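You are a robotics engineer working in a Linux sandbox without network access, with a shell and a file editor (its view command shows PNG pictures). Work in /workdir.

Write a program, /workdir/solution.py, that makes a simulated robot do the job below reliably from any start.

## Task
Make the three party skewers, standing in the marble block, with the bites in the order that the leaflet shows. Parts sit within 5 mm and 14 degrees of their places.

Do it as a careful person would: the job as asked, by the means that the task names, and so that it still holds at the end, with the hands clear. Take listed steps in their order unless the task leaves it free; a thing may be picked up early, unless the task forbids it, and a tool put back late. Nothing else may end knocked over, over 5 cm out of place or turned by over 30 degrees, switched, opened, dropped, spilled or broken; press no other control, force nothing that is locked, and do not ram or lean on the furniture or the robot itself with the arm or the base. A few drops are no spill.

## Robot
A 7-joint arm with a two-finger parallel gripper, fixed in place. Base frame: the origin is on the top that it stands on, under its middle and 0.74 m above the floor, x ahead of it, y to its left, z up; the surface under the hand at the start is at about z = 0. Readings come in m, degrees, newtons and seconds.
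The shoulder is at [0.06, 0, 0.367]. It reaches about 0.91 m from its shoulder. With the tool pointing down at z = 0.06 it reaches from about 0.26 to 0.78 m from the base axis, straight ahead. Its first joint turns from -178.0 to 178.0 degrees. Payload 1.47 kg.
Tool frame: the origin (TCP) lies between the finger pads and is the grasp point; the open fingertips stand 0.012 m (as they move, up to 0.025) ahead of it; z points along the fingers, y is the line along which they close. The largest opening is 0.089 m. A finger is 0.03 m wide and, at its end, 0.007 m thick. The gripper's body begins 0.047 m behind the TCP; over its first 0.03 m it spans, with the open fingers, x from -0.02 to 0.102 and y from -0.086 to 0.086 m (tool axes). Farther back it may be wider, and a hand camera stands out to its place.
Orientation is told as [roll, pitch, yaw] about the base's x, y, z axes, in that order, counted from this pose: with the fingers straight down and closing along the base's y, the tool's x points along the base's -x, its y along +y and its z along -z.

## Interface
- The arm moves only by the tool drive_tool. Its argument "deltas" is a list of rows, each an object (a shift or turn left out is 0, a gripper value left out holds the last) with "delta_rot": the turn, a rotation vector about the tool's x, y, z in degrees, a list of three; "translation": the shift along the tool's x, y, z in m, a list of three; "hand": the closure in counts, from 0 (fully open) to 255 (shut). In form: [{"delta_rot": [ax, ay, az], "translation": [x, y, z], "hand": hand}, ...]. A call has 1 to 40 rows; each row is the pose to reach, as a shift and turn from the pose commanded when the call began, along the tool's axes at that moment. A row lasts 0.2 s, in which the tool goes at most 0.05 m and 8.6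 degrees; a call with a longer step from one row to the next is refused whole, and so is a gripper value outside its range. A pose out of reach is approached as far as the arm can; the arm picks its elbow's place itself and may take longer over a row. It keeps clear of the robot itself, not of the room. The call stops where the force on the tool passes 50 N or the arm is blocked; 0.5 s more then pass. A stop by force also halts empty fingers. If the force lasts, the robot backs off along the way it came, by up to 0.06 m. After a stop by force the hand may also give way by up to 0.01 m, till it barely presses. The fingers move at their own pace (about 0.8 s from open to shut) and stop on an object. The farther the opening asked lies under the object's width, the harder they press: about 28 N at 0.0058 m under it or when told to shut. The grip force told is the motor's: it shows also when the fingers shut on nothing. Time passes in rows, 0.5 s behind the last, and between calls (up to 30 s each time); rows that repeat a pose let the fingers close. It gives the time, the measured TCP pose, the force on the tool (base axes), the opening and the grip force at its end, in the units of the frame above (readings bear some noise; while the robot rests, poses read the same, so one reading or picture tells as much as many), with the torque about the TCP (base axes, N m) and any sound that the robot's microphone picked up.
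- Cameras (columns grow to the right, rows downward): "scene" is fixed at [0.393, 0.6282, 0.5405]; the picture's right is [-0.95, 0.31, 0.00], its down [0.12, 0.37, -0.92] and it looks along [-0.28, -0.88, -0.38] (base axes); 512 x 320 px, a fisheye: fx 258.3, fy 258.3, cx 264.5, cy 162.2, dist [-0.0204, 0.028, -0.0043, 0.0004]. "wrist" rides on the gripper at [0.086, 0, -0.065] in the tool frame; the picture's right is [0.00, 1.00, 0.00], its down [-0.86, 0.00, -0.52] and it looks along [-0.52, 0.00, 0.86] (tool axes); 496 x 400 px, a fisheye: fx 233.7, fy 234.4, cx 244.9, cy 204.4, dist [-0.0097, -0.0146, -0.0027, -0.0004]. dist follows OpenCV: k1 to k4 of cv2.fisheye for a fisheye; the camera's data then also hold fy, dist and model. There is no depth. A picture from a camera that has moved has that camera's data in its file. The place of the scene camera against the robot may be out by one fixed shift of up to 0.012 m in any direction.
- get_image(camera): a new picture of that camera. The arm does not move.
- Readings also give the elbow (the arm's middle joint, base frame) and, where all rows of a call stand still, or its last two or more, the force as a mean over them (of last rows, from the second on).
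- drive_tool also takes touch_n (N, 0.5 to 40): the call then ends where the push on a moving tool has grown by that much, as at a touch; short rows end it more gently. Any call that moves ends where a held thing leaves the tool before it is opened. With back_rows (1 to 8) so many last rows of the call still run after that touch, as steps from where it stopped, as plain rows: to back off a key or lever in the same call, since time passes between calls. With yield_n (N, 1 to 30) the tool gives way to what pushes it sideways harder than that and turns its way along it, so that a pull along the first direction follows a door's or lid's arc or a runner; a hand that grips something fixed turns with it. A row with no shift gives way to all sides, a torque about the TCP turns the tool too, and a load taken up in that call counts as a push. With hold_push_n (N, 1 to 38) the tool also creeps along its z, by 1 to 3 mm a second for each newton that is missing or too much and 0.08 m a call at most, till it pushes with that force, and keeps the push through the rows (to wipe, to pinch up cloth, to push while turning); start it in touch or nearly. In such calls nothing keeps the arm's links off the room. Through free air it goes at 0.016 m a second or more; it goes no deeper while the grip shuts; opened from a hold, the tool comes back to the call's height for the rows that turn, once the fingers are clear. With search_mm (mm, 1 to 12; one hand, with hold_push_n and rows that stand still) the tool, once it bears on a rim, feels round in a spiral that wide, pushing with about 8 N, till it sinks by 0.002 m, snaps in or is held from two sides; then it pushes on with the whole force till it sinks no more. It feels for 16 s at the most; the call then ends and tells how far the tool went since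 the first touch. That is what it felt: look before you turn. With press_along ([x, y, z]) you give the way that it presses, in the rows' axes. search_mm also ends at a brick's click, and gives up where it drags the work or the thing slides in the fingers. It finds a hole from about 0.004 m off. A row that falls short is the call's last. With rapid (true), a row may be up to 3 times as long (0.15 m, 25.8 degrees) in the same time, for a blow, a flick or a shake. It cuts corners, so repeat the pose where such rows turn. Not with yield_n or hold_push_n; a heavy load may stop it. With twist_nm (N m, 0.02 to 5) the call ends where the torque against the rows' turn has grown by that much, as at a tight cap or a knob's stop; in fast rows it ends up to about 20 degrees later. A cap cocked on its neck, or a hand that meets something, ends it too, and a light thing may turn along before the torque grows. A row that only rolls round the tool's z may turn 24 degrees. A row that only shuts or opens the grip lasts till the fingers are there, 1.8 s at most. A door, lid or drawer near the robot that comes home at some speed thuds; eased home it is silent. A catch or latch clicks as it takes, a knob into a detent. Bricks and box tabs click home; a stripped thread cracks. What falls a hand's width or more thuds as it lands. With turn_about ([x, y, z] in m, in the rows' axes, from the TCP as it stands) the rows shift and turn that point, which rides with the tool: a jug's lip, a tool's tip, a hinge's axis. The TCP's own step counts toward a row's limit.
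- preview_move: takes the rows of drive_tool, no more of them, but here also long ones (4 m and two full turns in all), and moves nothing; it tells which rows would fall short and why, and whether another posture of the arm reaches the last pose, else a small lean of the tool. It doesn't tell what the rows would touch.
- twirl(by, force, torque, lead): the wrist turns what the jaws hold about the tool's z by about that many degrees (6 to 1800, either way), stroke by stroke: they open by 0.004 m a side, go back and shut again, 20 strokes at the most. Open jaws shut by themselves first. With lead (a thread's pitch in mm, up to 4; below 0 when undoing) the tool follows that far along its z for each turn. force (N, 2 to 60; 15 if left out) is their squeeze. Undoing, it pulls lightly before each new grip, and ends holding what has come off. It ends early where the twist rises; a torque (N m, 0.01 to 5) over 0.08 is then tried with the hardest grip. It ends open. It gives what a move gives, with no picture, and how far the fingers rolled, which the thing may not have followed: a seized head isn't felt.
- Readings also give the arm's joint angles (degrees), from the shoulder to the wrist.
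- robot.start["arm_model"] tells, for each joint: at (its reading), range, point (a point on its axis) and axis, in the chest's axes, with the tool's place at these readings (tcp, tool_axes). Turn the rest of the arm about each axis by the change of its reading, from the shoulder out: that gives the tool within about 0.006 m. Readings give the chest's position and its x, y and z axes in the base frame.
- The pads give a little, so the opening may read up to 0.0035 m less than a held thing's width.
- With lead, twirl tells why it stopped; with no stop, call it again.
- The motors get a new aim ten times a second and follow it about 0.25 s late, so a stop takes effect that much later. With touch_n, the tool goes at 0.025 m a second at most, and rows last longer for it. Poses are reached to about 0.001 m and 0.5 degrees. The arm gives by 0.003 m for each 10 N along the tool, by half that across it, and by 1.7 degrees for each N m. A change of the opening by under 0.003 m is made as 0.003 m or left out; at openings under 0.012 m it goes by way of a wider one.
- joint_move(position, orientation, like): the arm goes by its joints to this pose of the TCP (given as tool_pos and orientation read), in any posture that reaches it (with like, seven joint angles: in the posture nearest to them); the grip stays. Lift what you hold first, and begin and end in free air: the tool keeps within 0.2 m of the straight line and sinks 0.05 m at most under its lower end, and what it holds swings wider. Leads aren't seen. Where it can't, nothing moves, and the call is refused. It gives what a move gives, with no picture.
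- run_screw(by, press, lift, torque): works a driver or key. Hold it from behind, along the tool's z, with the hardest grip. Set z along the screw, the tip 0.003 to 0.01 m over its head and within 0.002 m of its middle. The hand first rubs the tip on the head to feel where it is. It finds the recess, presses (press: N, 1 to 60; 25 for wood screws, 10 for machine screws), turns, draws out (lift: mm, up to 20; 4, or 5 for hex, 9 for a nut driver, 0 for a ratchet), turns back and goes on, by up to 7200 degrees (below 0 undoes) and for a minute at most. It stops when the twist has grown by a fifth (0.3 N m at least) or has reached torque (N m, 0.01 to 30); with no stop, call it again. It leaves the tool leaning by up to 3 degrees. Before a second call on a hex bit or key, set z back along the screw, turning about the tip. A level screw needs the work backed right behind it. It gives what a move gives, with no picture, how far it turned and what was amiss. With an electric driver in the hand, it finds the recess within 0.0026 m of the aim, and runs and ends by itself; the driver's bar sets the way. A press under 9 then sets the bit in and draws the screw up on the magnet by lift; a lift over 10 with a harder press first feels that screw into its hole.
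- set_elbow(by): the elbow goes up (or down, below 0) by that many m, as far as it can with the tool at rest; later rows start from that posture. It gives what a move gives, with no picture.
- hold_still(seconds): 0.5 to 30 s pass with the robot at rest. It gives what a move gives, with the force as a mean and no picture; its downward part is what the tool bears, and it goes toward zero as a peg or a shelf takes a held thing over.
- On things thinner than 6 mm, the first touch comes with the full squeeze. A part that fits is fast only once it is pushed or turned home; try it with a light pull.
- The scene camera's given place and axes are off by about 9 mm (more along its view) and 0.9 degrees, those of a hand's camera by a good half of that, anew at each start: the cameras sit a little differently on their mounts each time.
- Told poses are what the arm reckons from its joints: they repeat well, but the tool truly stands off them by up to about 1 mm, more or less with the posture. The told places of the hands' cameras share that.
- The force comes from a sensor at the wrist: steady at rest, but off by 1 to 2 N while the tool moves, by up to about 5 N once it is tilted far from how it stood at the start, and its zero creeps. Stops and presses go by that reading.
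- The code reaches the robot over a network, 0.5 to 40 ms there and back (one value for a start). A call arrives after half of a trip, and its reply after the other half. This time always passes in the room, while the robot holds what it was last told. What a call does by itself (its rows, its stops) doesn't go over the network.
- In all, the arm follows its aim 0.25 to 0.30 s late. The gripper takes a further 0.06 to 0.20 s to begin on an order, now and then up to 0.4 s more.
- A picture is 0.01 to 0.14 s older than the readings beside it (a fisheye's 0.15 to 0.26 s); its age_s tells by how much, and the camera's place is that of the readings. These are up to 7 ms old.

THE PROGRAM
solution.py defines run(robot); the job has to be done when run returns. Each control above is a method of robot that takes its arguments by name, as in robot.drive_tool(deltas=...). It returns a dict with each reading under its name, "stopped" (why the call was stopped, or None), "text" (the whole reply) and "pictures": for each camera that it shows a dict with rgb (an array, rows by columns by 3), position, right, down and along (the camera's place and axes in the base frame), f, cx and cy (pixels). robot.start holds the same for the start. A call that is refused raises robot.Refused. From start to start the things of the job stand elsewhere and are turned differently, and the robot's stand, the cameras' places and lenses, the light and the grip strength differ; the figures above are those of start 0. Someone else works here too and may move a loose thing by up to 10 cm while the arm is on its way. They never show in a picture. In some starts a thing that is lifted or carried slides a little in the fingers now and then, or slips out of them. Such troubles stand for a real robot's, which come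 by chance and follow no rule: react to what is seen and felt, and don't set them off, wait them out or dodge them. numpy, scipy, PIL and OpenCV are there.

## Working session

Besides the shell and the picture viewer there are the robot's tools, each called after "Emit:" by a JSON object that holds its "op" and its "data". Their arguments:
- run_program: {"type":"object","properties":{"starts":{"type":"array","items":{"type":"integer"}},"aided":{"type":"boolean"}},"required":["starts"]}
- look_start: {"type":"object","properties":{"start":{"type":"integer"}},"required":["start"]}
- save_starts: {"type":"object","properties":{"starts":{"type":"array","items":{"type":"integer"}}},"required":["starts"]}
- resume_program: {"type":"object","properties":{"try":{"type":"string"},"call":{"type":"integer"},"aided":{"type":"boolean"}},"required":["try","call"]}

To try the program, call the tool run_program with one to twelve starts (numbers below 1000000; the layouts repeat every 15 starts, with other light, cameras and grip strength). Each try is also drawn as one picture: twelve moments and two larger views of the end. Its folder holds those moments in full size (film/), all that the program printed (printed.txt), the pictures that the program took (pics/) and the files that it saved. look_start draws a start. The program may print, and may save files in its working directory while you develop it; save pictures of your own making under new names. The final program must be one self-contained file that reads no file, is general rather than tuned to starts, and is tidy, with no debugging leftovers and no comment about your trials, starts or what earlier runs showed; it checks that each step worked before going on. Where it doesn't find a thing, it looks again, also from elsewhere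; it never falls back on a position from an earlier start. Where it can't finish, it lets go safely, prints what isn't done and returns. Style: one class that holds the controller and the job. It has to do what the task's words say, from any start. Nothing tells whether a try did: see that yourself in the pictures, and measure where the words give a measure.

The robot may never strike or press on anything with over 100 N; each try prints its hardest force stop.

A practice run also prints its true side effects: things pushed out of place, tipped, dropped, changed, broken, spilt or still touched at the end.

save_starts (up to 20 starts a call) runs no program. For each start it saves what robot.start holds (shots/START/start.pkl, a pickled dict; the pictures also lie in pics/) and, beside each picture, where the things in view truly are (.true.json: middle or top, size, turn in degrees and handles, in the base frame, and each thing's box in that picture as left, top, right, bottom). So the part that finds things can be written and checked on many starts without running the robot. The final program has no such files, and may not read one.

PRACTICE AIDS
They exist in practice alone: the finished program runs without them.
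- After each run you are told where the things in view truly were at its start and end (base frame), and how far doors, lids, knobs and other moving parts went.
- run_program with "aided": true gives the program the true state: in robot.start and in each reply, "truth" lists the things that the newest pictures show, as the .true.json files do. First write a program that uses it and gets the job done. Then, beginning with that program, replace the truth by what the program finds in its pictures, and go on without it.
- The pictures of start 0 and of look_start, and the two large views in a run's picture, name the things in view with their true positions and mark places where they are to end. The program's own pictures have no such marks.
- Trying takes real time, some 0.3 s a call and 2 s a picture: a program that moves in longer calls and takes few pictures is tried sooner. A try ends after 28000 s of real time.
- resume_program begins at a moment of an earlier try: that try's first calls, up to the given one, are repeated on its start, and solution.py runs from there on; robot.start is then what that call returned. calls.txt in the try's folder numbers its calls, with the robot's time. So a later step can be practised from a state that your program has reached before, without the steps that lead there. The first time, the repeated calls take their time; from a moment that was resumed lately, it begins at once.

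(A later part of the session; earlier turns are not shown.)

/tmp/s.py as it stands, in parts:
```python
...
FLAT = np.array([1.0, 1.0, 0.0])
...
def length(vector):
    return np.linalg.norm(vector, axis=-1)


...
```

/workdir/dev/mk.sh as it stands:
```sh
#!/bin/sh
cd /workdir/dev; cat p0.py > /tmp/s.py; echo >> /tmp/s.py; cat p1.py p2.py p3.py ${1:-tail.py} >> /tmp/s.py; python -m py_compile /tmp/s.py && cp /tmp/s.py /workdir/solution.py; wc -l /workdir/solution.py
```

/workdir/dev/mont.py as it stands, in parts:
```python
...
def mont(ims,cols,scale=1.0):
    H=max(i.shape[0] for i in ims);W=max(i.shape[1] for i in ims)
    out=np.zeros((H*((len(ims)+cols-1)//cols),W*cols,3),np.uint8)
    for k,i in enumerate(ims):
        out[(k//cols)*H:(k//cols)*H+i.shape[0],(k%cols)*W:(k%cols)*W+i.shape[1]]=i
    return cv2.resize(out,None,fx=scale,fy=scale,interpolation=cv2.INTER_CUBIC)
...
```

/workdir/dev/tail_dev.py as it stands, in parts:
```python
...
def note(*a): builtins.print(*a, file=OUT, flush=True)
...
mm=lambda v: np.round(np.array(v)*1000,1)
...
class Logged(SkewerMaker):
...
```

Emit:
{"op": "run_program", "data": {"starts": [600,601,602,603,604,605,606,607,608,609,610,611], "aided": false}}

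```text
start 600: the program ran to its end; ended at 699 s after 495 calls; force stops 0; side effects: none; picture: runs/063_start600/film.png
truly, at the start (base frame, m): marble block middle [0.284, 0.358, 0.016], turned -101.0 degrees; party pick middle [0.389, 0.677, 0.074], turned -88.0 degrees; cucumber chunk middle [0.221, 0.612, 0.012], turned -88.0 degrees; mozzarella pearl middle [0.25, 0.082, 0.015], turned -89.0 degrees; pierced tomato middle [0.251, 0.016, 0.016], turned -89.0 degrees; queen olive middle [0.249, 0.148, 0.015], turned -89.0 degrees; party pick middle [0.391, 0.617, 0.074], turned -88.0 degrees; salami chunk middle [0.223, 0.546, 0.012], turned -88.0 degrees; cheddar cube middle [0.219, 0.677, 0.014], turned -88.0 degrees; cucumber chunk middle [0.308, 0.548, 0.012], turned -88.0 degrees; pierced tomato middle [0.339, 0.149, 0.016], turned -89.0 degrees; party pick middle [0.393, 0.557, 0.074], turned -88.0 degrees; cheddar cube middle [0.306, 0.614, 0.014], turned -88.0 degrees; salami chunk middle [0.304, 0.68, 0.012], turned -88.0 degrees; mozzarella pearl middle [0.341, 0.017, 0.015], turned -89.0 degrees; queen olive middle [0.34, 0.083, 0.015], turned -89.0 degrees
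truly, at the end (base frame, m): marble block middle [0.284, 0.358, 0.016], turned -101.0 degrees; party pick middle [0.271, 0.289, 0.078], turned 6.0 degrees; cucumber chunk middle [0.284, 0.358, 0.092], turned -83.0 degrees; mozzarella pearl middle [0.297, 0.427, 0.075], turned -158.0 degrees; pierced tomato middle [0.284, 0.357, 0.112], turned -26.0 degrees; queen olive middle [0.297, 0.427, 0.12], turned -145.0 degrees; party pick middle [0.284, 0.358, 0.078], turned -45.0 degrees; salami chunk middle [0.284, 0.358, 0.056], turned -69.0 degrees; cheddar cube middle [0.283, 0.358, 0.074], turned -11.0 degrees; cucumber chunk middle [0.298, 0.427, 0.056], turned -23.0 degrees; pierced tomato middle [0.296, 0.427, 0.098], turned -175.0 degrees; cheddar cube middle [0.271, 0.288, 0.058], turned -11.0 degrees; salami chunk middle [0.271, 0.29, 0.076], turned -23.0 degrees; mozzarella pearl middle [0.27, 0.289, 0.095], turned -41.0 degrees; queen olive middle [0.271, 0.289, 0.117], turned -55.0 degrees; pick tray middle [0.291, 0.614, 0.009], turned -88.0 degrees
Setback: the salami is not where it was
Skewer 1: cucumber, mozzarella, tomato, olive
Skewer 2: salami, cheddar, cucumber, tomato
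Skewer 3: cheddar, salami, mozzarella, olive

start 601: the program ran to its end; ended at 703 s after 478 calls; force stops 0; side effects: none; picture: runs/063_start601/film.png
truly, at the start (base frame, m): marble block middle [0.276, -0.136, 0.016], turned -106.0 degrees; party pick middle [0.369, 0.192, 0.074], turned -85.0 degrees; cucumber chunk middle [0.204, 0.119, 0.012], turned -85.0 degrees; mozzarella pearl middle [0.237, -0.424, 0.015], turned -93.0 degrees; pierced tomato middle [0.234, -0.49, 0.016], turned -93.0 degrees; queen olive middle [0.241, -0.358, 0.015], turned -93.0 degrees; party pick middle [0.374, 0.132, 0.074], turned -85.0 degrees; salami chunk middle [0.21, 0.053, 0.012], turned -85.0 degrees; cheddar cube middle [0.199, 0.184, 0.014], turned -85.0 degrees; cucumber chunk middle [0.294, 0.06, 0.012], turned -85.0 degrees; pierced tomato middle [0.331, -0.363, 0.016], turned -93.0 degrees; party pick middle [0.378, 0.072, 0.074], turned -85.0 degrees; cheddar cube middle [0.289, 0.125, 0.014], turned -85.0 degrees; salami chunk middle [0.284, 0.191, 0.012], turned -85.0 degrees; mozzarella pearl middle [0.323, -0.495, 0.015], turned -93.0 degrees; queen olive middle [0.327, -0.429, 0.015], turned -93.0 degrees
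truly, at the end (base frame, m): marble block middle [0.276, -0.136, 0.016], turned -106.0 degrees; party pick middle [0.257, -0.203, 0.078], turned -161.0 degrees; cucumber chunk middle [0.276, -0.136, 0.092], turned -129.0 degrees; mozzarella pearl middle [0.295, -0.069, 0.075], turned -70.0 degrees; pierced tomato middle [0.277, -0.136, 0.112], turned -20.0 degrees; queen olive middle [0.296, -0.069, 0.12], turned -168.0 degrees; party pick middle [0.276, -0.136, 0.078], turned -161.0 degrees; salami chunk middle [0.277, -0.136, 0.056], turned -174.0 degrees; cheddar cube middle [0.277, -0.137, 0.074], turned -106.0 degrees; cucumber chunk middle [0.296, -0.069, 0.056], turned -176.0 degrees; pierced tomato middle [0.296, -0.069, 0.098], turned -122.0 degrees; cheddar cube middle [0.256, -0.204, 0.058], turned -106.0 degrees; salami chunk middle [0.257, -0.203, 0.076], turned 154.0 degrees; mozzarella pearl middle [0.258, -0.203, 0.095], turned -136.0 degrees; queen olive middle [0.258, -0.204, 0.117], turned -95.0 degrees; party skewers leaflet middle [0.57, -0.147, 0.133], turned -92.0 degrees
Setback: the cheddar is not where it was
Skewer 1: cucumber, mozzarella, tomato, olive
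Skewer 2: salami, cheddar, cucumber, tomato
Skewer 3: cheddar, salami, mozzarella, olive

start 602: the program ran to its end; ended at 696 s after 480 calls; force stops 0; side effects: none; picture: runs/063_start602/film.png
truly, at the start (base frame, m): marble block middle [0.415, -0.055, 0.016], turned -35.0 degrees; party pick middle [0.308, 0.259, 0.074], turned -45.0 degrees; cucumber chunk middle [0.231, 0.096, 0.012], turned -45.0 degrees; mozzarella pearl middle [0.598, -0.26, 0.015], turned -41.0 degrees; pierced tomato middle [0.648, -0.304, 0.016], turned -41.0 degrees; queen olive middle [0.549, -0.216, 0.015], turned -41.0 degrees; party pick middle [0.351, 0.216, 0.074], turned -45.0 degrees; salami chunk middle [0.277, 0.049, 0.012], turned -45.0 degrees; cheddar cube middle [0.184, 0.143, 0.014], turned -45.0 degrees; cucumber chunk middle [0.337, 0.11, 0.012], turned -45.0 degrees; pierced tomato middle [0.609, -0.149, 0.016], turned -41.0 degrees; party pick middle [0.393, 0.174, 0.074], turned -45.0 degrees; cheddar cube middle [0.291, 0.156, 0.014], turned -45.0 degrees; salami chunk middle [0.244, 0.203, 0.012], turned -45.0 degrees; mozzarella pearl middle [0.707, -0.236, 0.015], turned -41.0 degrees; queen olive middle [0.658, -0.192, 0.015], turned -41.0 degrees
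truly, at the end (base frame, m): marble block middle [0.415, -0.055, 0.016], turned -35.0 degrees; party pick middle [0.473, -0.096, 0.078], turned -89.0 degrees; cucumber chunk middle [0.415, -0.055, 0.092], turned -35.0 degrees; mozzarella pearl middle [0.358, -0.016, 0.075], turned -123.0 degrees; pierced tomato middle [0.415, -0.055, 0.112], turned -137.0 degrees; queen olive middle [0.358, -0.015, 0.12], turned -138.0 degrees; party pick middle [0.415, -0.056, 0.078], turned -92.0 degrees; salami chunk middle [0.416, -0.055, 0.056], turned -6.0 degrees; cheddar cube middle [0.416, -0.056, 0.074], turned -35.0 degrees; cucumber chunk middle [0.358, -0.015, 0.056], turned 70.0 degrees; pierced tomato middle [0.358, -0.015, 0.098], turned -88.0 degrees; party pick middle [0.358, -0.015, 0.078], turned -93.0 degrees; cheddar cube middle [0.473, -0.095, 0.058], turned 56.0 degrees; salami chunk middle [0.473, -0.095, 0.076], turned -122.0 degrees; mozzarella pearl middle [0.473, -0.095, 0.095], turned -136.0 degrees; queen olive middle [0.473, -0.096, 0.117], turned -59.0 degrees
Skewer 1: cucumber, mozzarella, tomato, olive
Skewer 2: salami, cheddar, cucumber, tomato
Skewer 3: cheddar, salami, mozzarella, olive

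start 603: the program ran to its end; ended at 683 s after 477 calls; force stops 0; side effects: none; picture: runs/063_start603/film.png
truly, at the start (base frame, m): marble block middle [0.439, 0.076, 0.016], turned -141.0 degrees; party pick middle [0.74, 0.205, 0.074], turned -145.0 degrees; cucumber chunk middle [0.594, 0.31, 0.012], turned -145.0 degrees; mozzarella pearl middle [0.249, -0.095, 0.015], turned -134.0 degrees; pierced tomato middle [0.202, -0.142, 0.016], turned -134.0 degrees; queen olive middle [0.295, -0.047, 0.015], turned -134.0 degrees; party pick middle [0.69, 0.17, 0.074], turned -145.0 degrees; salami chunk middle [0.539, 0.273, 0.012], turned -145.0 degrees; cheddar cube middle [0.648, 0.348, 0.014], turned -145.0 degrees; cucumber chunk middle [0.588, 0.203, 0.012], turned -145.0 degrees; pierced tomato middle [0.359, -0.11, 0.016], turned -134.0 degrees; party pick middle [0.641, 0.136, 0.074], turned -145.0 degrees; cheddar cube middle [0.642, 0.24, 0.014], turned -145.0 degrees; salami chunk middle [0.696, 0.278, 0.012], turned -145.0 degrees; mozzarella pearl middle [0.267, -0.205, 0.015], turned -134.0 degrees; queen olive middle [0.313, -0.158, 0.015], turned -134.0 degrees
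truly, at the end (base frame, m): marble block middle [0.44, 0.076, 0.016], turned -141.0 degrees; cucumber chunk middle [0.439, 0.077, 0.092], turned -136.0 degrees; mozzarella pearl middle [0.494, 0.121, 0.075], turned 174.0 degrees; pierced tomato middle [0.44, 0.077, 0.112], turned -94.0 degrees; queen olive middle [0.494, 0.122, 0.12], turned 175.0 degrees; party pick middle [0.44, 0.077, 0.078], turned 152.0 degrees; salami chunk middle [0.439, 0.077, 0.056], turned -46.0 degrees; cheddar cube middle [0.44, 0.077, 0.074], turned -51.0 degrees; cucumber chunk middle [0.494, 0.121, 0.056], turned -14.0 degrees; pierced tomato middle [0.493, 0.121, 0.098], turned 145.0 degrees; cheddar cube middle [0.385, 0.032, 0.058], turned -50.0 degrees; salami chunk middle [0.386, 0.032, 0.076], turned -59.0 degrees; mozzarella pearl middle [0.385, 0.032, 0.095], turned -83.0 degrees; queen olive middle [0.385, 0.032, 0.117], turned -77.0 degrees; pick tray middle [0.633, 0.253, 0.009], turned -145.0 degrees; bite tray middle [0.281, -0.126, 0.006], turned -134.0 degrees
Skewer 1: cucumber, mozzarella, tomato, olive
Skewer 2: salami, cheddar, cucumber, tomato
Skewer 3: cheddar, salami, mozzarella, olive

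start 604: the program ran to its end; ended at 991 s after 668 calls; force stops 0; side effects: none; picture: runs/063_start604/film.png
truly, at the start (base frame, m): marble block middle [0.452, -0.052, 0.016], turned -73.0 degrees; party pick middle [0.296, 0.246, 0.074], turned -40.0 degrees; cucumber chunk middle [0.232, 0.077, 0.012], turned -40.0 degrees; mozzarella pearl middle [0.606, -0.273, 0.015], turned -40.0 degrees; pierced tomato middle [0.656, -0.316, 0.016], turned -40.0 degrees; queen olive middle [0.555, -0.231, 0.015], turned -40.0 degrees; party pick middle [0.342, 0.207, 0.074], turned -40.0 degrees; salami chunk middle [0.283, 0.035, 0.012], turned -40.0 degrees; cheddar cube middle [0.182, 0.12, 0.014], turned -40.0 degrees; cucumber chunk middle [0.337, 0.1, 0.012], turned -40.0 degrees; pierced tomato middle [0.614, -0.162, 0.016], turned -40.0 degrees; party pick middle [0.388, 0.169, 0.074], turned -40.0 degrees; cheddar cube middle [0.287, 0.142, 0.014], turned -40.0 degrees; salami chunk middle [0.236, 0.185, 0.012], turned -40.0 degrees; mozzarella pearl middle [0.714, -0.247, 0.015], turned -40.0 degrees; queen olive middle [0.664, -0.205, 0.015], turned -40.0 degrees
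truly, at the end (base frame, m): marble block middle [0.452, -0.052, 0.016], turned -73.0 degrees; party pick middle [0.473, -0.119, 0.078], turned -161.0 degrees; cucumber chunk middle [0.452, -0.052, 0.092], turned -52.0 degrees; mozzarella pearl middle [0.431, 0.015, 0.075], turned -149.0 degrees; pierced tomato middle [0.452, -0.051, 0.112], turned 7.0 degrees; queen olive middle [0.431, 0.015, 0.12], turned -146.0 degrees; party pick middle [0.452, -0.052, 0.078], turned 180.0 degrees; salami chunk middle [0.452, -0.052, 0.056], turned 22.0 degrees; cheddar cube middle [0.452, -0.052, 0.074], turned -73.0 degrees; cucumber chunk middle [0.431, 0.016, 0.056], turned -8.0 degrees; pierced tomato middle [0.431, 0.015, 0.098], turned -111.0 degrees; party pick middle [0.431, 0.015, 0.078], turned -22.0 degrees; cheddar cube middle [0.473, -0.119, 0.058], turned -73.0 degrees; salami chunk middle [0.473, -0.119, 0.076], turned -9.0 degrees; mozzarella pearl middle [0.473, -0.118, 0.095], turned 22.0 degrees; queen olive middle [0.474, -0.119, 0.117], turned -84.0 degrees
Setback: the pick does not go in
Setback: the pick has to be taken another way
Skewer 1: cucumber, mozzarella, tomato, olive
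Skewer 2: salami, cheddar, cucumber, tomato
Skewer 3: cheddar, salami, mozzarella, olive

start 605: the program ran to its end; ended at 696 s after 494 calls; force stops 0; side effects: none; picture: runs/063_start605/film.png
truly, at the start (base frame, m): marble block middle [0.471, -0.07, 0.016], turned -44.0 degrees; party pick middle [0.317, 0.216, 0.074], turned -41.0 degrees; cucumber chunk middle [0.249, 0.049, 0.012], turned -41.0 degrees; mozzarella pearl middle [0.636, -0.289, 0.015], turned -42.0 degrees; pierced tomato middle [0.685, -0.333, 0.016], turned -42.0 degrees; queen olive middle [0.587, -0.245, 0.015], turned -42.0 degrees; party pick middle [0.362, 0.177, 0.074], turned -41.0 degrees; salami chunk middle [0.298, 0.006, 0.012], turned -41.0 degrees; cheddar cube middle [0.2, 0.093, 0.014], turned -41.0 degrees; cucumber chunk middle [0.355, 0.069, 0.012], turned -41.0 degrees; pierced tomato middle [0.648, -0.178, 0.016], turned -42.0 degrees; party pick middle [0.407, 0.137, 0.074], turned -41.0 degrees; cheddar cube middle [0.305, 0.113, 0.014], turned -41.0 degrees; salami chunk middle [0.256, 0.157, 0.012], turned -41.0 degrees; mozzarella pearl middle [0.746, -0.266, 0.015], turned -42.0 degrees; queen olive middle [0.697, -0.222, 0.015], turned -42.0 degrees
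truly, at the end (base frame, m): marble block middle [0.471, -0.07, 0.016], turned -44.0 degrees; cucumber chunk middle [0.471, -0.069, 0.092], turned -21.0 degrees; mozzarella pearl middle [0.42, -0.022, 0.075], turned -135.0 degrees; pierced tomato middle [0.47, -0.07, 0.112], turned -126.0 degrees; queen olive middle [0.42, -0.021, 0.12], turned -149.0 degrees; party pick middle [0.471, -0.069, 0.078], turned -100.0 degrees; salami chunk middle [0.471, -0.069, 0.056], turned 50.0 degrees; cheddar cube middle [0.471, -0.069, 0.074], turned 46.0 degrees; cucumber chunk middle [0.42, -0.021, 0.056], turned -70.0 degrees; pierced tomato middle [0.42, -0.021, 0.098], turned -97.0 degrees; cheddar cube middle [0.52, -0.118, 0.058], turned 46.0 degrees; salami chunk middle [0.521, -0.118, 0.076], turned -141.0 degrees; mozzarella pearl middle [0.52, -0.118, 0.095], turned 129.0 degrees; queen olive middle [0.521, -0.119, 0.117], turned -70.0 degrees; pick tray middle [0.295, 0.102, 0.009], turned -41.0 degrees; party skewers leaflet middle [0.677, 0.113, 0.133], turned -46.0 degrees
Setback: the mozzarella is not where it was
Skewer 1: cucumber, mozzarella, tomato, olive
Skewer 2: salami, cheddar, cucumber, tomato
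Skewer 3: cheddar, salami, mozzarella, olive

start 606: the program ran to its end; ended at 697 s after 495 calls; force stops 0; side effects: none; picture: runs/063_start606/film.png
truly, at the start (base frame, m): marble block middle [0.456, 0.28, 0.016], turned -7.0 degrees; party pick middle [0.142, 0.394, 0.074], turned 2.0 degrees; cucumber chunk middle [0.206, 0.225, 0.012], turned 2.0 degrees; queen olive middle [0.635, 0.244, 0.015], turned -3.0 degrees; party pick middle [0.201, 0.395, 0.074], turned 2.0 degrees; salami chunk middle [0.272, 0.227, 0.012], turned 2.0 degrees; cheddar cube middle [0.14, 0.224, 0.014], turned 2.0 degrees; cucumber chunk middle [0.27, 0.312, 0.012], turned 2.0 degrees; pierced tomato middle [0.64, 0.334, 0.016], turned -3.0 degrees; party pick middle [0.261, 0.397, 0.074], turned 2.0 degrees; cheddar cube middle [0.204, 0.31, 0.014], turned 2.0 degrees; salami chunk middle [0.138, 0.309, 0.012], turned 2.0 degrees; queen olive middle [0.706, 0.33, 0.015], turned -3.0 degrees; bite tray middle [0.703, 0.285, 0.006], turned -3.0 degrees; pick tray middle [0.204, 0.295, 0.009], turned 2.0 degrees
truly, at the end (base frame, m): marble block middle [0.456, 0.28, 0.016], turned -7.0 degrees; party pick middle [0.526, 0.272, 0.078], turned -4.0 degrees; cucumber chunk middle [0.456, 0.279, 0.092], turned -21.0 degrees; mozzarella pearl middle [0.386, 0.287, 0.075], turned -56.0 degrees; pierced tomato middle [0.455, 0.28, 0.112], turned -102.0 degrees; queen olive middle [0.386, 0.287, 0.12], turned -38.0 degrees; party pick middle [0.456, 0.28, 0.078], turned -64.0 degrees; salami chunk middle [0.456, 0.281, 0.056], turned 102.0 degrees; cheddar cube middle [0.456, 0.28, 0.074], turned -7.0 degrees; cucumber chunk middle [0.386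, 0.287, 0.056], turned -59.0 degrees; pierced tomato middle [0.386, 0.287, 0.098], turned -67.0 degrees; cheddar cube middle [0.526, 0.273, 0.058], turned 84.0 degrees; salami chunk middle [0.525, 0.272, 0.076], turned -92.0 degrees; mozzarella pearl middle [0.525, 0.272, 0.095], turned -115.0 degrees; queen olive middle [0.525, 0.272, 0.117], turned -54.0 degrees; bite tray middle [0.703, 0.285, 0.006], turned -3.0 degrees
Setback: the fingers do not get to the cucumber
Setback: the cucumber is not where it was
Skewer 1: cucumber, mozzarella, tomato, olive
Skewer 2: salami, cheddar, cucumber, tomato
Skewer 3: cheddar, salami, mozzarella, olive

start 607: the program ran to its end; ended at 681 s after 472 calls; force stops 0; side effects: none; picture: runs/063_start607/film.png
truly, at the start (base frame, m): marble block middle [0.422, -0.053, 0.016], turned -43.0 degrees; party pick middle [0.295, 0.265, 0.074], turned -43.0 degrees; cucumber chunk middle [0.222, 0.1, 0.012], turned -43.0 degrees; mozzarella pearl middle [0.609, -0.247, 0.015], turned -45.0 degrees; pierced tomato middle [0.655, -0.293, 0.016], turned -45.0 degrees; queen olive middle [0.562, -0.2, 0.015], turned -45.0 degrees; party pick middle [0.338, 0.224, 0.074], turned -43.0 degrees; salami chunk middle [0.27, 0.055, 0.012], turned -43.0 degrees; cheddar cube middle [0.174, 0.146, 0.014], turned -43.0 degrees; cucumber chunk middle [0.328, 0.117, 0.012], turned -43.0 degrees; pierced tomato middle [0.626, -0.136, 0.016], turned -45.0 degrees; party pick middle [0.382, 0.183, 0.074], turned -43.0 degrees; cheddar cube middle [0.28, 0.162, 0.014], turned -43.0 degrees; salami chunk middle [0.232, 0.207, 0.012], turned -43.0 degrees; mozzarella pearl middle [0.719, -0.23, 0.015], turned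 -45.0 degrees; queen olive middle [0.672, -0.183, 0.015], turned -45.0 degrees
truly, at the end (base frame, m): marble block middle [0.422, -0.053, 0.016], turned -43.0 degrees; party pick middle [0.473, -0.102, 0.078], turned -56.0 degrees; cucumber chunk middle [0.422, -0.053, 0.092], turned -23.0 degrees; mozzarella pearl middle [0.371, -0.005, 0.075], turned -133.0 degrees; pierced tomato middle [0.422, -0.053, 0.112], turned -133.0 degrees; queen olive middle [0.371, -0.005, 0.12], turned -162.0 degrees; party pick middle [0.422, -0.054, 0.078], turned -101.0 degrees; salami chunk middle [0.422, -0.054, 0.056], turned 3.0 degrees; cheddar cube middle [0.422, -0.053, 0.074], turned -43.0 degrees; cucumber chunk middle [0.371, -0.006, 0.056], turned 48.0 degrees; pierced tomato middle [0.371, -0.005, 0.098], turned -100.0 degrees; cheddar cube middle [0.473, -0.102, 0.058], turned -41.0 degrees; salami chunk middle [0.473, -0.101, 0.076], turned -124.0 degrees; mozzarella pearl middle [0.473, -0.101, 0.095], turned -146.0 degrees; queen olive middle [0.473, -0.102, 0.117], turned -69.0 degrees; bite tray middle [0.641, -0.215, 0.006], turned -45.0 degrees
Skewer 1: cucumber, mozzarella, tomato, olive
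Skewer 2: salami, cheddar, cucumber, tomato
Skewer 3: cheddar, salami, mozzarella, olive

start 608: the program ran to its end; ended at 706 s after 484 calls; force stops 0; side effects: none; picture: runs/063_start608/film.png
truly, at the start (base frame, m): marble block middle [0.286, 0.146, 0.016], turned -114.0 degrees; party pick middle [0.362, 0.495, 0.074], turned -84.0 degrees; cucumber chunk middle [0.2, 0.416, 0.012], turned -84.0 degrees; mozzarella pearl middle [0.241, -0.127, 0.015], turned -85.0 degrees; pierced tomato middle [0.247, -0.193, 0.016], turned -85.0 degrees; queen olive middle [0.235, -0.061, 0.015], turned -85.0 degrees; party pick middle [0.368, 0.435, 0.074], turned -84.0 degrees; salami chunk middle [0.207, 0.351, 0.012], turned -84.0 degrees; cheddar cube middle [0.192, 0.482, 0.014], turned -84.0 degrees; cucumber chunk middle [0.291, 0.36, 0.012], turned -84.0 degrees; pierced tomato middle [0.325, -0.053, 0.016], turned -85.0 degrees; party pick middle [0.375, 0.376, 0.074], turned -84.0 degrees; cheddar cube middle [0.284, 0.426, 0.014], turned -84.0 degrees; salami chunk middle [0.277, 0.492, 0.012], turned -84.0 degrees; mozzarella pearl middle [0.336, -0.185, 0.015], turned -85.0 degrees; queen olive middle [0.331, -0.119, 0.015], turned -85.0 degrees
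truly, at the end (base frame, m): marble block middle [0.286, 0.146, 0.016], turned -114.0 degrees; party pick middle [0.257, 0.082, 0.078], turned -62.0 degrees; cucumber chunk middle [0.285, 0.147, 0.092], turned -106.0 degrees; mozzarella pearl middle [0.313, 0.21, 0.075], turned -20.0 degrees; pierced tomato middle [0.286, 0.146, 0.112], turned -34.0 degrees; queen olive middle [0.313, 0.211, 0.12], turned -47.0 degrees; party pick middle [0.285, 0.146, 0.078], turned -61.0 degrees; salami chunk middle [0.286, 0.146, 0.056], turned -46.0 degrees; cheddar cube middle [0.286, 0.146, 0.074], turned -114.0 degrees; cucumber chunk middle [0.314, 0.21, 0.056], turned -48.0 degrees; pierced tomato middle [0.314, 0.211, 0.098], turned -17.0 degrees; cheddar cube middle [0.257, 0.082, 0.058], turned -107.0 degrees; salami chunk middle [0.257, 0.081, 0.076], turned 132.0 degrees; mozzarella pearl middle [0.258, 0.081, 0.095], turned -32.0 degrees; queen olive middle [0.258, 0.082, 0.117], turned -32.0 degrees; party skewers leaflet middle [0.556, 0.147, 0.133], turned -92.0 degrees
Setback: the salami is not where it was
Skewer 1: cucumber, mozzarella, tomato, olive
Skewer 2: salami, cheddar, cucumber, tomato
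Skewer 3: cheddar, salami, mozzarella, olive

start 609: the program ran to its end; ended at 703 s after 496 calls; force stops 0; side effects: none; picture: runs/063_start609/film.png
truly, at the start (base frame, m): marble block middle [0.438, -0.062, 0.016], turned -61.0 degrees; party pick middle [0.311, 0.236, 0.074], turned -44.0 degrees; cucumber chunk middle [0.235, 0.072, 0.012], turned -44.0 degrees; mozzarella pearl middle [0.611, -0.258, 0.015], turned -47.0 degrees; pierced tomato middle [0.657, -0.306, 0.016], turned -47.0 degrees; queen olive middle [0.566, -0.21, 0.015], turned -47.0 degrees; party pick middle [0.354, 0.194, 0.074], turned -44.0 degrees; salami chunk middle [0.283, 0.026, 0.012], turned -44.0 degrees; cheddar cube middle [0.188, 0.118, 0.014], turned -44.0 degrees; cucumber chunk middle [0.342, 0.087, 0.012], turned -44.0 degrees; pierced tomato middle [0.631, -0.148, 0.016], turned -47.0 degrees; party pick middle [0.397, 0.152, 0.074], turned -44.0 degrees; cheddar cube middle [0.295, 0.133, 0.014], turned -44.0 degrees; salami chunk middle [0.247, 0.179, 0.012], turned -44.0 degrees; mozzarella pearl middle [0.722, -0.244, 0.015], turned -47.0 degrees; queen olive middle [0.676, -0.196, 0.015], turned -47.0 degrees
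truly, at the end (base frame, m): marble block middle [0.438, -0.062, 0.016], turned -61.0 degrees; party pick middle [0.472, -0.124, 0.078], turned -151.0 degrees; cucumber chunk middle [0.438, -0.062, 0.092], turned -32.0 degrees; mozzarella pearl middle [0.404, -0.001, 0.075], turned -144.0 degrees; pierced tomato middle [0.438, -0.063, 0.112], turned -158.0 degrees; queen olive middle [0.405, -0.001, 0.12], turned -96.0 degrees; party pick middle [0.438, -0.062, 0.078], turned -119.0 degrees; salami chunk middle [0.438, -0.063, 0.056], turned 45.0 degrees; cheddar cube middle [0.437, -0.063, 0.074], turned -62.0 degrees; cucumber chunk middle [0.404, -0.001, 0.056], turned 20.0 degrees; pierced tomato middle [0.405, -0.001, 0.098], turned -107.0 degrees; cheddar cube middle [0.472, -0.124, 0.058], turned -62.0 degrees; salami chunk middle [0.471, -0.125, 0.076], turned -166.0 degrees; mozzarella pearl middle [0.471, -0.124, 0.095], turned -153.0 degrees; queen olive middle [0.472, -0.124, 0.117], turned -93.0 degrees; pick tray middle [0.284, 0.123, 0.009], turned -44.0 degrees
Setback: the cheddar is not in the fingers
Skewer 1: cucumber, mozzarella, tomato, olive
Skewer 2: salami, cheddar, cucumber, tomato
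Skewer 3: cheddar, salami, mozzarella, olive

start 610: the program ran to its end; ended at 899 s after 647 calls; force stops 0; side effects: none; picture: runs/063_start610/film.png
truly, at the start (base frame, m): marble block middle [0.437, -0.067, 0.016], turned -51.0 degrees; party pick middle [0.301, 0.238, 0.074], turned -48.0 degrees; cucumber chunk middle [0.214, 0.08, 0.012], turned -48.0 degrees; mozzarella pearl middle [0.61, -0.267, 0.015], turned -46.0 degrees; pierced tomato middle [0.656, -0.315, 0.016], turned -46.0 degrees; queen olive middle [0.565, -0.219, 0.015], turned -46.0 degrees; party pick middle [0.341, 0.193, 0.074], turned -48.0 degrees; salami chunk middle [0.258, 0.031, 0.012], turned -48.0 degrees; cheddar cube middle [0.17, 0.129, 0.014], turned -48.0 degrees; cucumber chunk middle [0.322, 0.088, 0.012], turned -48.0 degrees; pierced tomato middle [0.63, -0.157, 0.016], turned -46.0 degrees; party pick middle [0.381, 0.149, 0.074], turned -48.0 degrees; cheddar cube middle [0.278, 0.137, 0.014], turned -48.0 degrees; salami chunk middle [0.234, 0.186, 0.012], turned -48.0 degrees; mozzarella pearl middle [0.721, -0.253, 0.015], turned -46.0 degrees; queen olive middle [0.675, -0.205, 0.015], turned -46.0 degrees
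truly, at the end (base frame, m): marble block middle [0.437, -0.067, 0.016], turned -51.0 degrees; party pick middle [0.481, -0.121, 0.078], turned -70.0 degrees; cucumber chunk middle [0.437, -0.067, 0.092], turned -35.0 degrees; mozzarella pearl middle [0.393, -0.013, 0.075], turned -147.0 degrees; pierced tomato middle [0.437, -0.067, 0.112], turned -143.0 degrees; queen olive middle [0.394, -0.012, 0.12], turned -83.0 degrees; party pick middle [0.437, -0.066, 0.078], turned -114.0 degrees; salami chunk middle [0.437, -0.067, 0.056], turned 28.0 degrees; cheddar cube middle [0.437, -0.067, 0.074], turned -51.0 degrees; cucumber chunk middle [0.393, -0.013, 0.056], turned 31.0 degrees; pierced tomato middle [0.393, -0.013, 0.098], turned -110.0 degrees; party pick middle [0.393, -0.012, 0.078], turned 85.0 degrees; cheddar cube middle [0.481, -0.122, 0.058], turned -51.0 degrees; salami chunk middle [0.48, -0.12, 0.076], turned -127.0 degrees; mozzarella pearl middle [0.481, -0.122, 0.095], turned -142.0 degrees; queen olive middle [0.482, -0.121, 0.117], turned -81.0 degrees
Setback: the pick does not go in
Skewer 1: cucumber, mozzarella, tomato, olive
Skewer 2: salami, cheddar, cucumber, tomato
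Skewer 3: cheddar, salami, mozzarella, olive

start 611: the program ran to its end; ended at 679 s after 482 calls; force stops 0; side effects: none; picture: runs/063_start611/film.png
truly, at the start (base frame, m): marble block middle [0.472, -0.086, 0.016], turned -57.0 degrees; party pick middle [0.309, 0.223, 0.074], turned -40.0 degrees; cucumber chunk middle [0.246, 0.054, 0.012], turned -40.0 degrees; mozzarella pearl middle [0.644, -0.282, 0.015], turned -45.0 degrees; pierced tomato middle [0.691, -0.329, 0.016], turned -45.0 degrees; queen olive middle [0.598, -0.235, 0.015], turned -45.0 degrees; party pick middle [0.355, 0.185, 0.074], turned -40.0 degrees; salami chunk middle [0.296, 0.012, 0.012], turned -40.0 degrees; cheddar cube middle [0.195, 0.097, 0.014], turned -40.0 degrees; cucumber chunk middle [0.351, 0.077, 0.012], turned -40.0 degrees; pierced tomato middle [0.661, -0.172, 0.016], turned -45.0 degrees; party pick middle [0.401, 0.146, 0.074], turned -40.0 degrees; cheddar cube middle [0.3, 0.119, 0.014], turned -40.0 degrees; salami chunk middle [0.25, 0.162, 0.012], turned -40.0 degrees; mozzarella pearl middle [0.754, -0.265, 0.015], turned -45.0 degrees; queen olive middle [0.708, -0.219, 0.015], turned -45.0 degrees
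truly, at the end (base frame, m): marble block middle [0.472, -0.086, 0.016], turned -57.0 degrees; cucumber chunk middle [0.471, -0.086, 0.092], turned -21.0 degrees; mozzarella pearl middle [0.433, -0.027, 0.075], turned -147.0 degrees; pierced tomato middle [0.472, -0.086, 0.112], turned -146.0 degrees; queen olive middle [0.433, -0.028, 0.12], turned -86.0 degrees; party pick middle [0.472, -0.086, 0.078], turned -111.0 degrees; salami chunk middle [0.471, -0.086, 0.056], turned 39.0 degrees; cheddar cube middle [0.471, -0.086, 0.074], turned 33.0 degrees; cucumber chunk middle [0.433, -0.028, 0.056], turned 25.0 degrees; pierced tomato middle [0.433, -0.028, 0.098], turned -115.0 degrees; cheddar cube middle [0.51, -0.144, 0.058], turned 34.0 degrees; salami chunk middle [0.51, -0.145, 0.076], turned 9.0 degrees; mozzarella pearl middle [0.511, -0.145, 0.095], turned -146.0 degrees; queen olive middle [0.511, -0.145, 0.117], turned -86.0 degrees; pick tray middle [0.291, 0.108, 0.009], turned -40.0 degrees; bite tray middle [0.676, -0.25, 0.006], turned -45.0 degrees
Skewer 1: cucumber, mozzarella, tomato, olive
Skewer 2: salami, cheddar, cucumber, tomato
Skewer 3: cheddar, salami, mozzarella, olive
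```

```bash
cd /workdir; cmp solution.py dev/final_063.py && echo same; ls runs/063_start604 runs/063_start604/pics | head -30; cat runs/063_start604/printed.txt; head -5 runs/063_start604/calls.txt | cut -c1-300; for s in 600 601 602 603 604 605 606 607 608 609 610 611; do echo $s $(grep -c . runs/063_start$s/calls.txt) $(grep -i -c "thud\|left the tool" runs/063_start$s/calls.txt); done
```

```text
same
runs/063_start604:
calls.txt
film
film.png
pics
printed.txt
solution.py

runs/063_start604/pics:
000_scene.json
000_scene.png
000_wrist.json
000_wrist.png
002_wrist.json
002_wrist.png
007_wrist.json
007_wrist.png
011_wrist.json
011_wrist.png
014_wrist.json
014_wrist.png
018_wrist.json
018_wrist.png
021_wrist.json
021_wrist.png
025_wrist.json
025_wrist.png
029_wrist.json
029_wrist.png
034_wrist.json
Setback: the pick does not go in
Setback: the pick has to be taken another way
Skewer 1: cucumber, mozzarella, tomato, olive
Skewer 2: salami, cheddar, cucumber, tomato
Skewer 3: cheddar, salami, mozzarella, olive
1 1.0 s hold_still
2 1.1 s get_image
3 3.1 s drive_tool
4 7.1 s joint_move
5 8.1 s hold_still
600 495 0
601 478 0
602 480 0
603 477 0
604 668 0
605 493 0
606 494 0
607 472 0
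608 484 0
609 496 0
610 647 0
611 482 0
```

View /workdir/runs/063_start604/film.png

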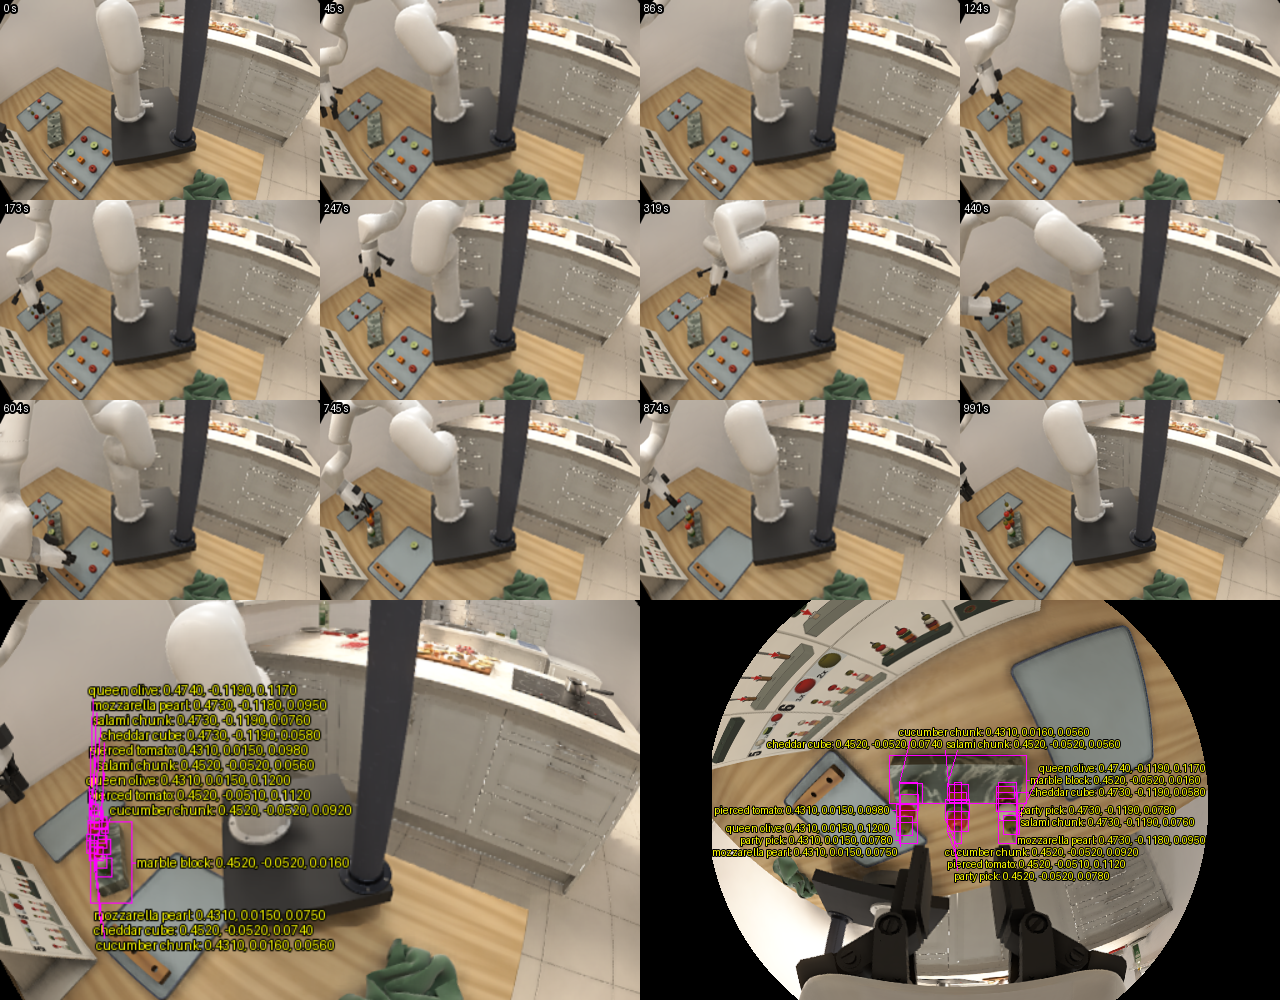

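```bash
cd /workdir; ls runs/063_start604/pics | grep wrist.png | head -60 | tr '\n' ' '; echo; ls runs/063_start610/pics | grep wrist.png | head -50 | tr '\n' ' '; echo; cat dev/mont.py; cat runs/063_start604/pics/034_wrist.json | head -c 900; echo; sed -n 60,110p runs/063_start604/calls.txt | tr '\n' ';'
```

```text
000_wrist.png 002_wrist.png 007_wrist.png 011_wrist.png 014_wrist.png 018_wrist.png 021_wrist.png 025_wrist.png 029_wrist.png 034_wrist.png 037_wrist.png 042_wrist.png 046_wrist.png 050_wrist.png 055_wrist.png 059_wrist.png 066_wrist.png 072_wrist.png 079_wrist.png 083_wrist.png 088_wrist.png 091_wrist.png 099_wrist.png 139_wrist.png 187_wrist.png 191_wrist.png 194_wrist.png 197_wrist.png 203_wrist.png 209_wrist.png 215_wrist.png 218_wrist.png 222_wrist.png 225_wrist.png 228_wrist.png 231_wrist.png 237_wrist.png 241_wrist.png 253_wrist.png 257_wrist.png 260_wrist.png 263_wrist.png 268_wrist.png 273_wrist.png 278_wrist.png 282_wrist.png 285_wrist.png 288_wrist.png 292_wrist.png 295_wrist.png 299_wrist.png 304_wrist.png 310_wrist.png 324_wrist.png 330_wrist.png 334_wrist.png 339_wrist.png 342_wrist.png 348_wrist.png 352_wrist.png 
000_wrist.png 002_wrist.png 007_wrist.png 011_wrist.png 014_wrist.png 018_wrist.png 021_wrist.png 025_wrist.png 028_wrist.png 032_wrist.png 035_wrist.png 040_wrist.png 044_wrist.png 049_wrist.png 053_wrist.png 058_wrist.png 061_wrist.png 069_wrist.png 110_wrist.png 159_wrist.png 162_wrist.png 166_wrist.png 169_wrist.png 173_wrist.png 177_wrist.png 182_wrist.png 185_wrist.png 189_wrist.png 192_wrist.png 195_wrist.png 199_wrist.png 203_wrist.png 208_wrist.png 214_wrist.png 219_wrist.png 226_wrist.png 232_wrist.png 236_wrist.png 239_wrist.png 246_wrist.png 284_wrist.png 291_wrist.png 298_wrist.png 303_wrist.png 308_wrist.png 311_wrist.png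 318_wrist.png 322_wrist.png 328_wrist.png 334_wrist.png 
import sys,pickle,cv2,numpy as np
def mont(ims,cols,scale=1.0):
    H=max(i.shape[0] for i in ims);W=max(i.shape[1] for i in ims)
    out=np.zeros((H*((len(ims)+cols-1)//cols),W*cols,3),np.uint8)
    for k,i in enumerate(ims):
        out[(k//cols)*H:(k//cols)*H+i.shape[0],(k%cols)*W:(k%cols)*W+i.shape[1]]=i
    return cv2.resize(out,None,fx=scale,fy=scale,interpolation=cv2.INTER_CUBIC)
if __name__=='__main__':
    log=pickle.load(open(sys.argv[1]+'/log.pkl','rb'))
    idx=eval(sys.argv[2]); cols=int(sys.argv[3]); sc=float(sys.argv[4])
    ims=[]
    for k in idx:
        im=log[k]['pic']['rgb'][:,:,::-1].copy()
        if len(sys.argv)>5:
            x0,y0,x1,y1=eval(sys.argv[5]); im=im[y0:y1,x0:x1].copy()
        im=cv2.resize(im,None,fx=sc,fy=sc,interpolation=cv2.INTER_CUBIC)
        cv2.putText(im,f"{k} {log[k]['tag']}",(3,14),0,0.45,(0,255,255),1); ims.append(im)
    cv2.imwrite('/workdir/v/m.png',mont(ims,cols))
{"position": [0.593, -0.1074, 0.206], "right": [-0.9612, 0.2761, -0.0054], "down": [0.1688, 0.6029, 0.7798], "along": [0.2185, 0.7485, -0.6261], "f": 233.7, "cx": 244.9, "cy": 204.4, "fy": 234.4, "dist": [-0.0097, -0.0146, -0.0027, -0.0004], "model": "fisheye", "age_s": 0.164}
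60 99.8 s drive_tool;61 100.8 s joint_move;62 102.0 s joint_move;63 103.0 s hold_still;64 103.1 s get_image;65 104.2 s drive_tool;66 105.5 s joint_move;67 106.6 s hold_still;68 106.6 s get_image;69 107.8 s drive_tool;70 109.7 s joint_move;71 110.7 s hold_still;72 110.7 s get_image;73 114.1 s drive_tool;74 115.1 s hold_still;75 115.2 s get_image;76 116.5 s drive_tool;77 118.3 s drive_tool;78 120.5 s joint_move;79 122.5 s joint_move;80 123.5 s hold_still;81 123.6 s get_image;82 126.7 s drive_tool;83 128.1 s drive_tool;84 129.1 s drive_tool;85 130.1 s drive_tool;86 131.6 s drive_tool;87 132.6 s drive_tool;88 133.6 s drive_tool;89 135.0 s drive_tool;90 136.0 s drive_tool;91 137.0 s drive_tool;92 138.4 s drive_tool;93 139.4 s drive_tool;94 140.3 s drive_tool;95 141.8 s drive_tool;96 142.8 s drive_tool;97 143.8 s drive_tool;98 145.3 s drive_tool;99 146.3 s drive_tool;100 147.4 s drive_tool;101 148.9 s drive_tool;102 149.9 s drive_tool;103 150.9 s drive_tool;104 152.4 s drive_tool;105 153.4 s drive_tool;106 154.4 s drive_tool;107 155.9 s drive_tool;108 156.9 s drive_tool;109 157.9 s drive_tool;110 159.3 s drive_tool;
```

```bash
cd /workdir/dev; python - <<'E'
import cv2
from mont import mont
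ims=[]
for s,ks in ((604,[88,91,99,139,187,191,194,197]),(610,[69,110,159,162,166,169,173,177])):
    for k in ks:
        im=cv2.imread(f'../runs/063_start{s}/pics/{k:03d}_wrist.png'); cv2.putText(im,f'{s} {k}',(3,18),0,0.6,(0,255,255),2); ims.append(im)
cv2.imwrite('/workdir/v/m.png',mont(ims,4,0.8))
E
```

```text
(no output)
```

View /workdir/v/m.png

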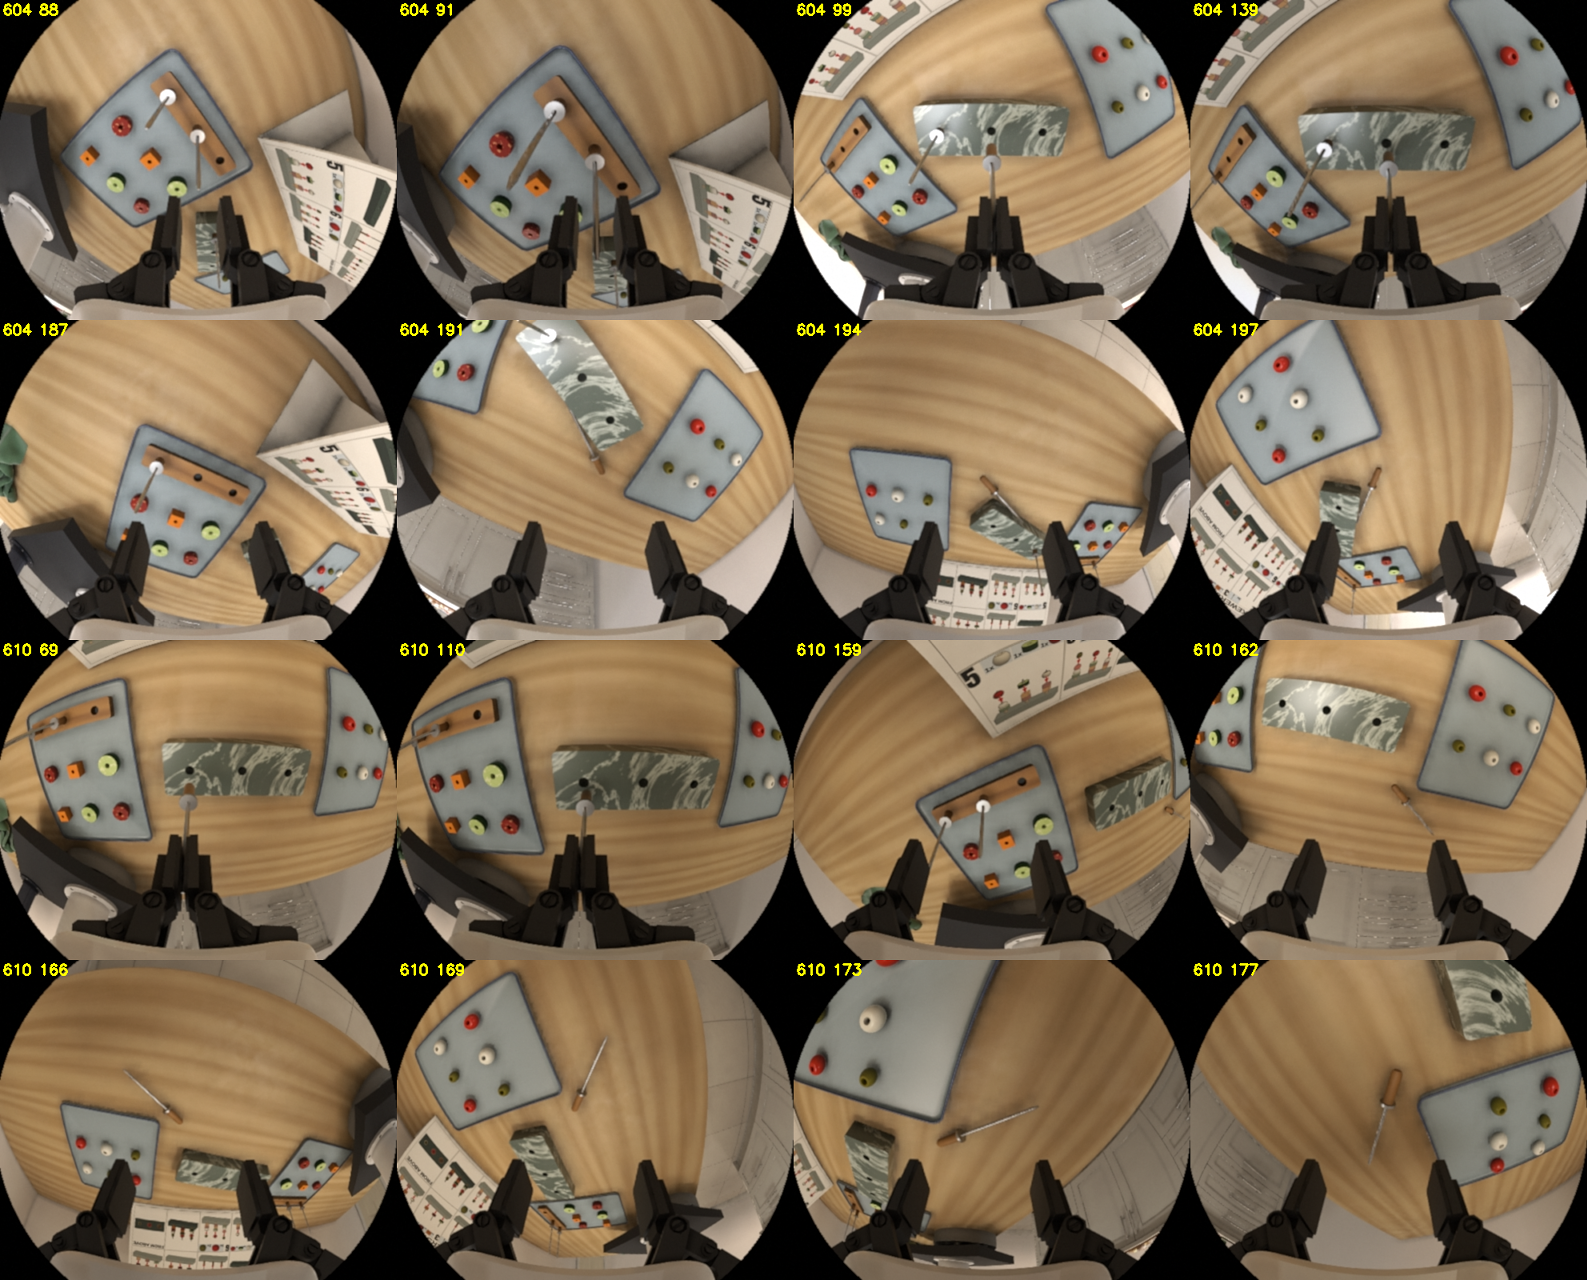

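```bash
cd /workdir/dev; for i in 0 1 2 3; do cp p$i.py old/p${i}_063.py; done; cat >> tail_dev.py <<'E'
_fs2=Logged.foot_swing
def foot_swing(self,slid):
    r=_fs2(self,slid); T=[t for t in self.robot.truth or [] if t['name']=='party pick']
    t=min(T,key=lambda t:length((t['centre']-self.tcp)*FLAT),default=None)
    note('  TRUE',t,'tcp',self.tcp,'in tool',t and mm(self.axes.T@(t['centre']-self.tcp)),'grip',mm(self.held.grip)); return r
Logged.foot_swing=foot_swing
E
./mk.sh tail_dev.py; cat tail_z.py | tail -35
```

```text
1806 /workdir/solution.py
_survey=Logged.survey
def survey(self):
    _survey(self)
    rnd=np.random.default_rng(int(abs(self.robot.start['pictures']['wrist']['rgb'].astype(int).sum())))
    for gap,kind in zip((-1,1),rnd.choice(list(COLOURS),2,replace=False)):
        kind=str(kind)
        while True:
            along,across=gap*rnd.uniform(10,60),rnd.uniform(-17,17)
            if min(np.hypot(along-h,across) for h in(-70,0,70))>(27 if SIZES[kind][1]<0.017 else 31): break
        def put():
            self.take(kind,1); held=self.held
            axes=self.block.frame@attitude(np.arange(0,360,15),held.tilt); c=self.block.centre+self.block.frame@[along/1000,across/1000,BLOCK_TOP+SIZES[kind][1]/2]
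            cost,J=self.rate(c-axes@held.grip,axes,UP*0.06,hand_spheres(self.opening+0.014)); b=(cost+rnd.uniform(0,2,24)).argmin()
            self.plan_set_down=lambda: Record(centre=c,axes=axes[b],joints=J[b])
            try: self.set_down()
            finally: del self.plan_set_down
            self.let_go_at=None; note('  PUT',kind,round(along),round(across),c)
            self.loose.append(Record(kind=kind,centre=c,frame=axes[b]@held.in_hand,likeness=0.9,support=0.9))
        self.persist(3,put)
    self.loose=[t for t in self.loose if t.kind=='pick' or t.centre[2]<0.035]
Logged.survey=survey
_pp=Logged.plan_push
def plan_push(self,bite,side):
    p=_pp(self,bite,side); note('  PUSH',bite.kind,mm((bite.centre-self.block.centre)@self.block.frame),p and (mm(p.stroke@self.block.frame),'rise',mm(p.rise@self.block.frame),round(p.cost))); return p
Logged.plan_push=plan_push
_pg=Logged.plan_grasp
def plan_grasp(self,t,*a):
    if t.centre[2]>0.035 and t.kind!='pick' and sys._getframe(1).f_code.co_name=='take': note('  ONBLOCK',t.kind,mm((t.centre-self.block.centre)@self.block.frame))
    return _pg(self,t,*a)
Logged.plan_grasp=plan_grasp

_fs=Logged.foot_swing
def foot_swing(self,slid):
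    r=_fs(self,slid); note('  SWING slid',mm(slid),mm(np.array([np.cross(self.axes[:,1],UP),self.axes[:,1]])@r)); return r
Logged.foot_swing=foot_swing
```

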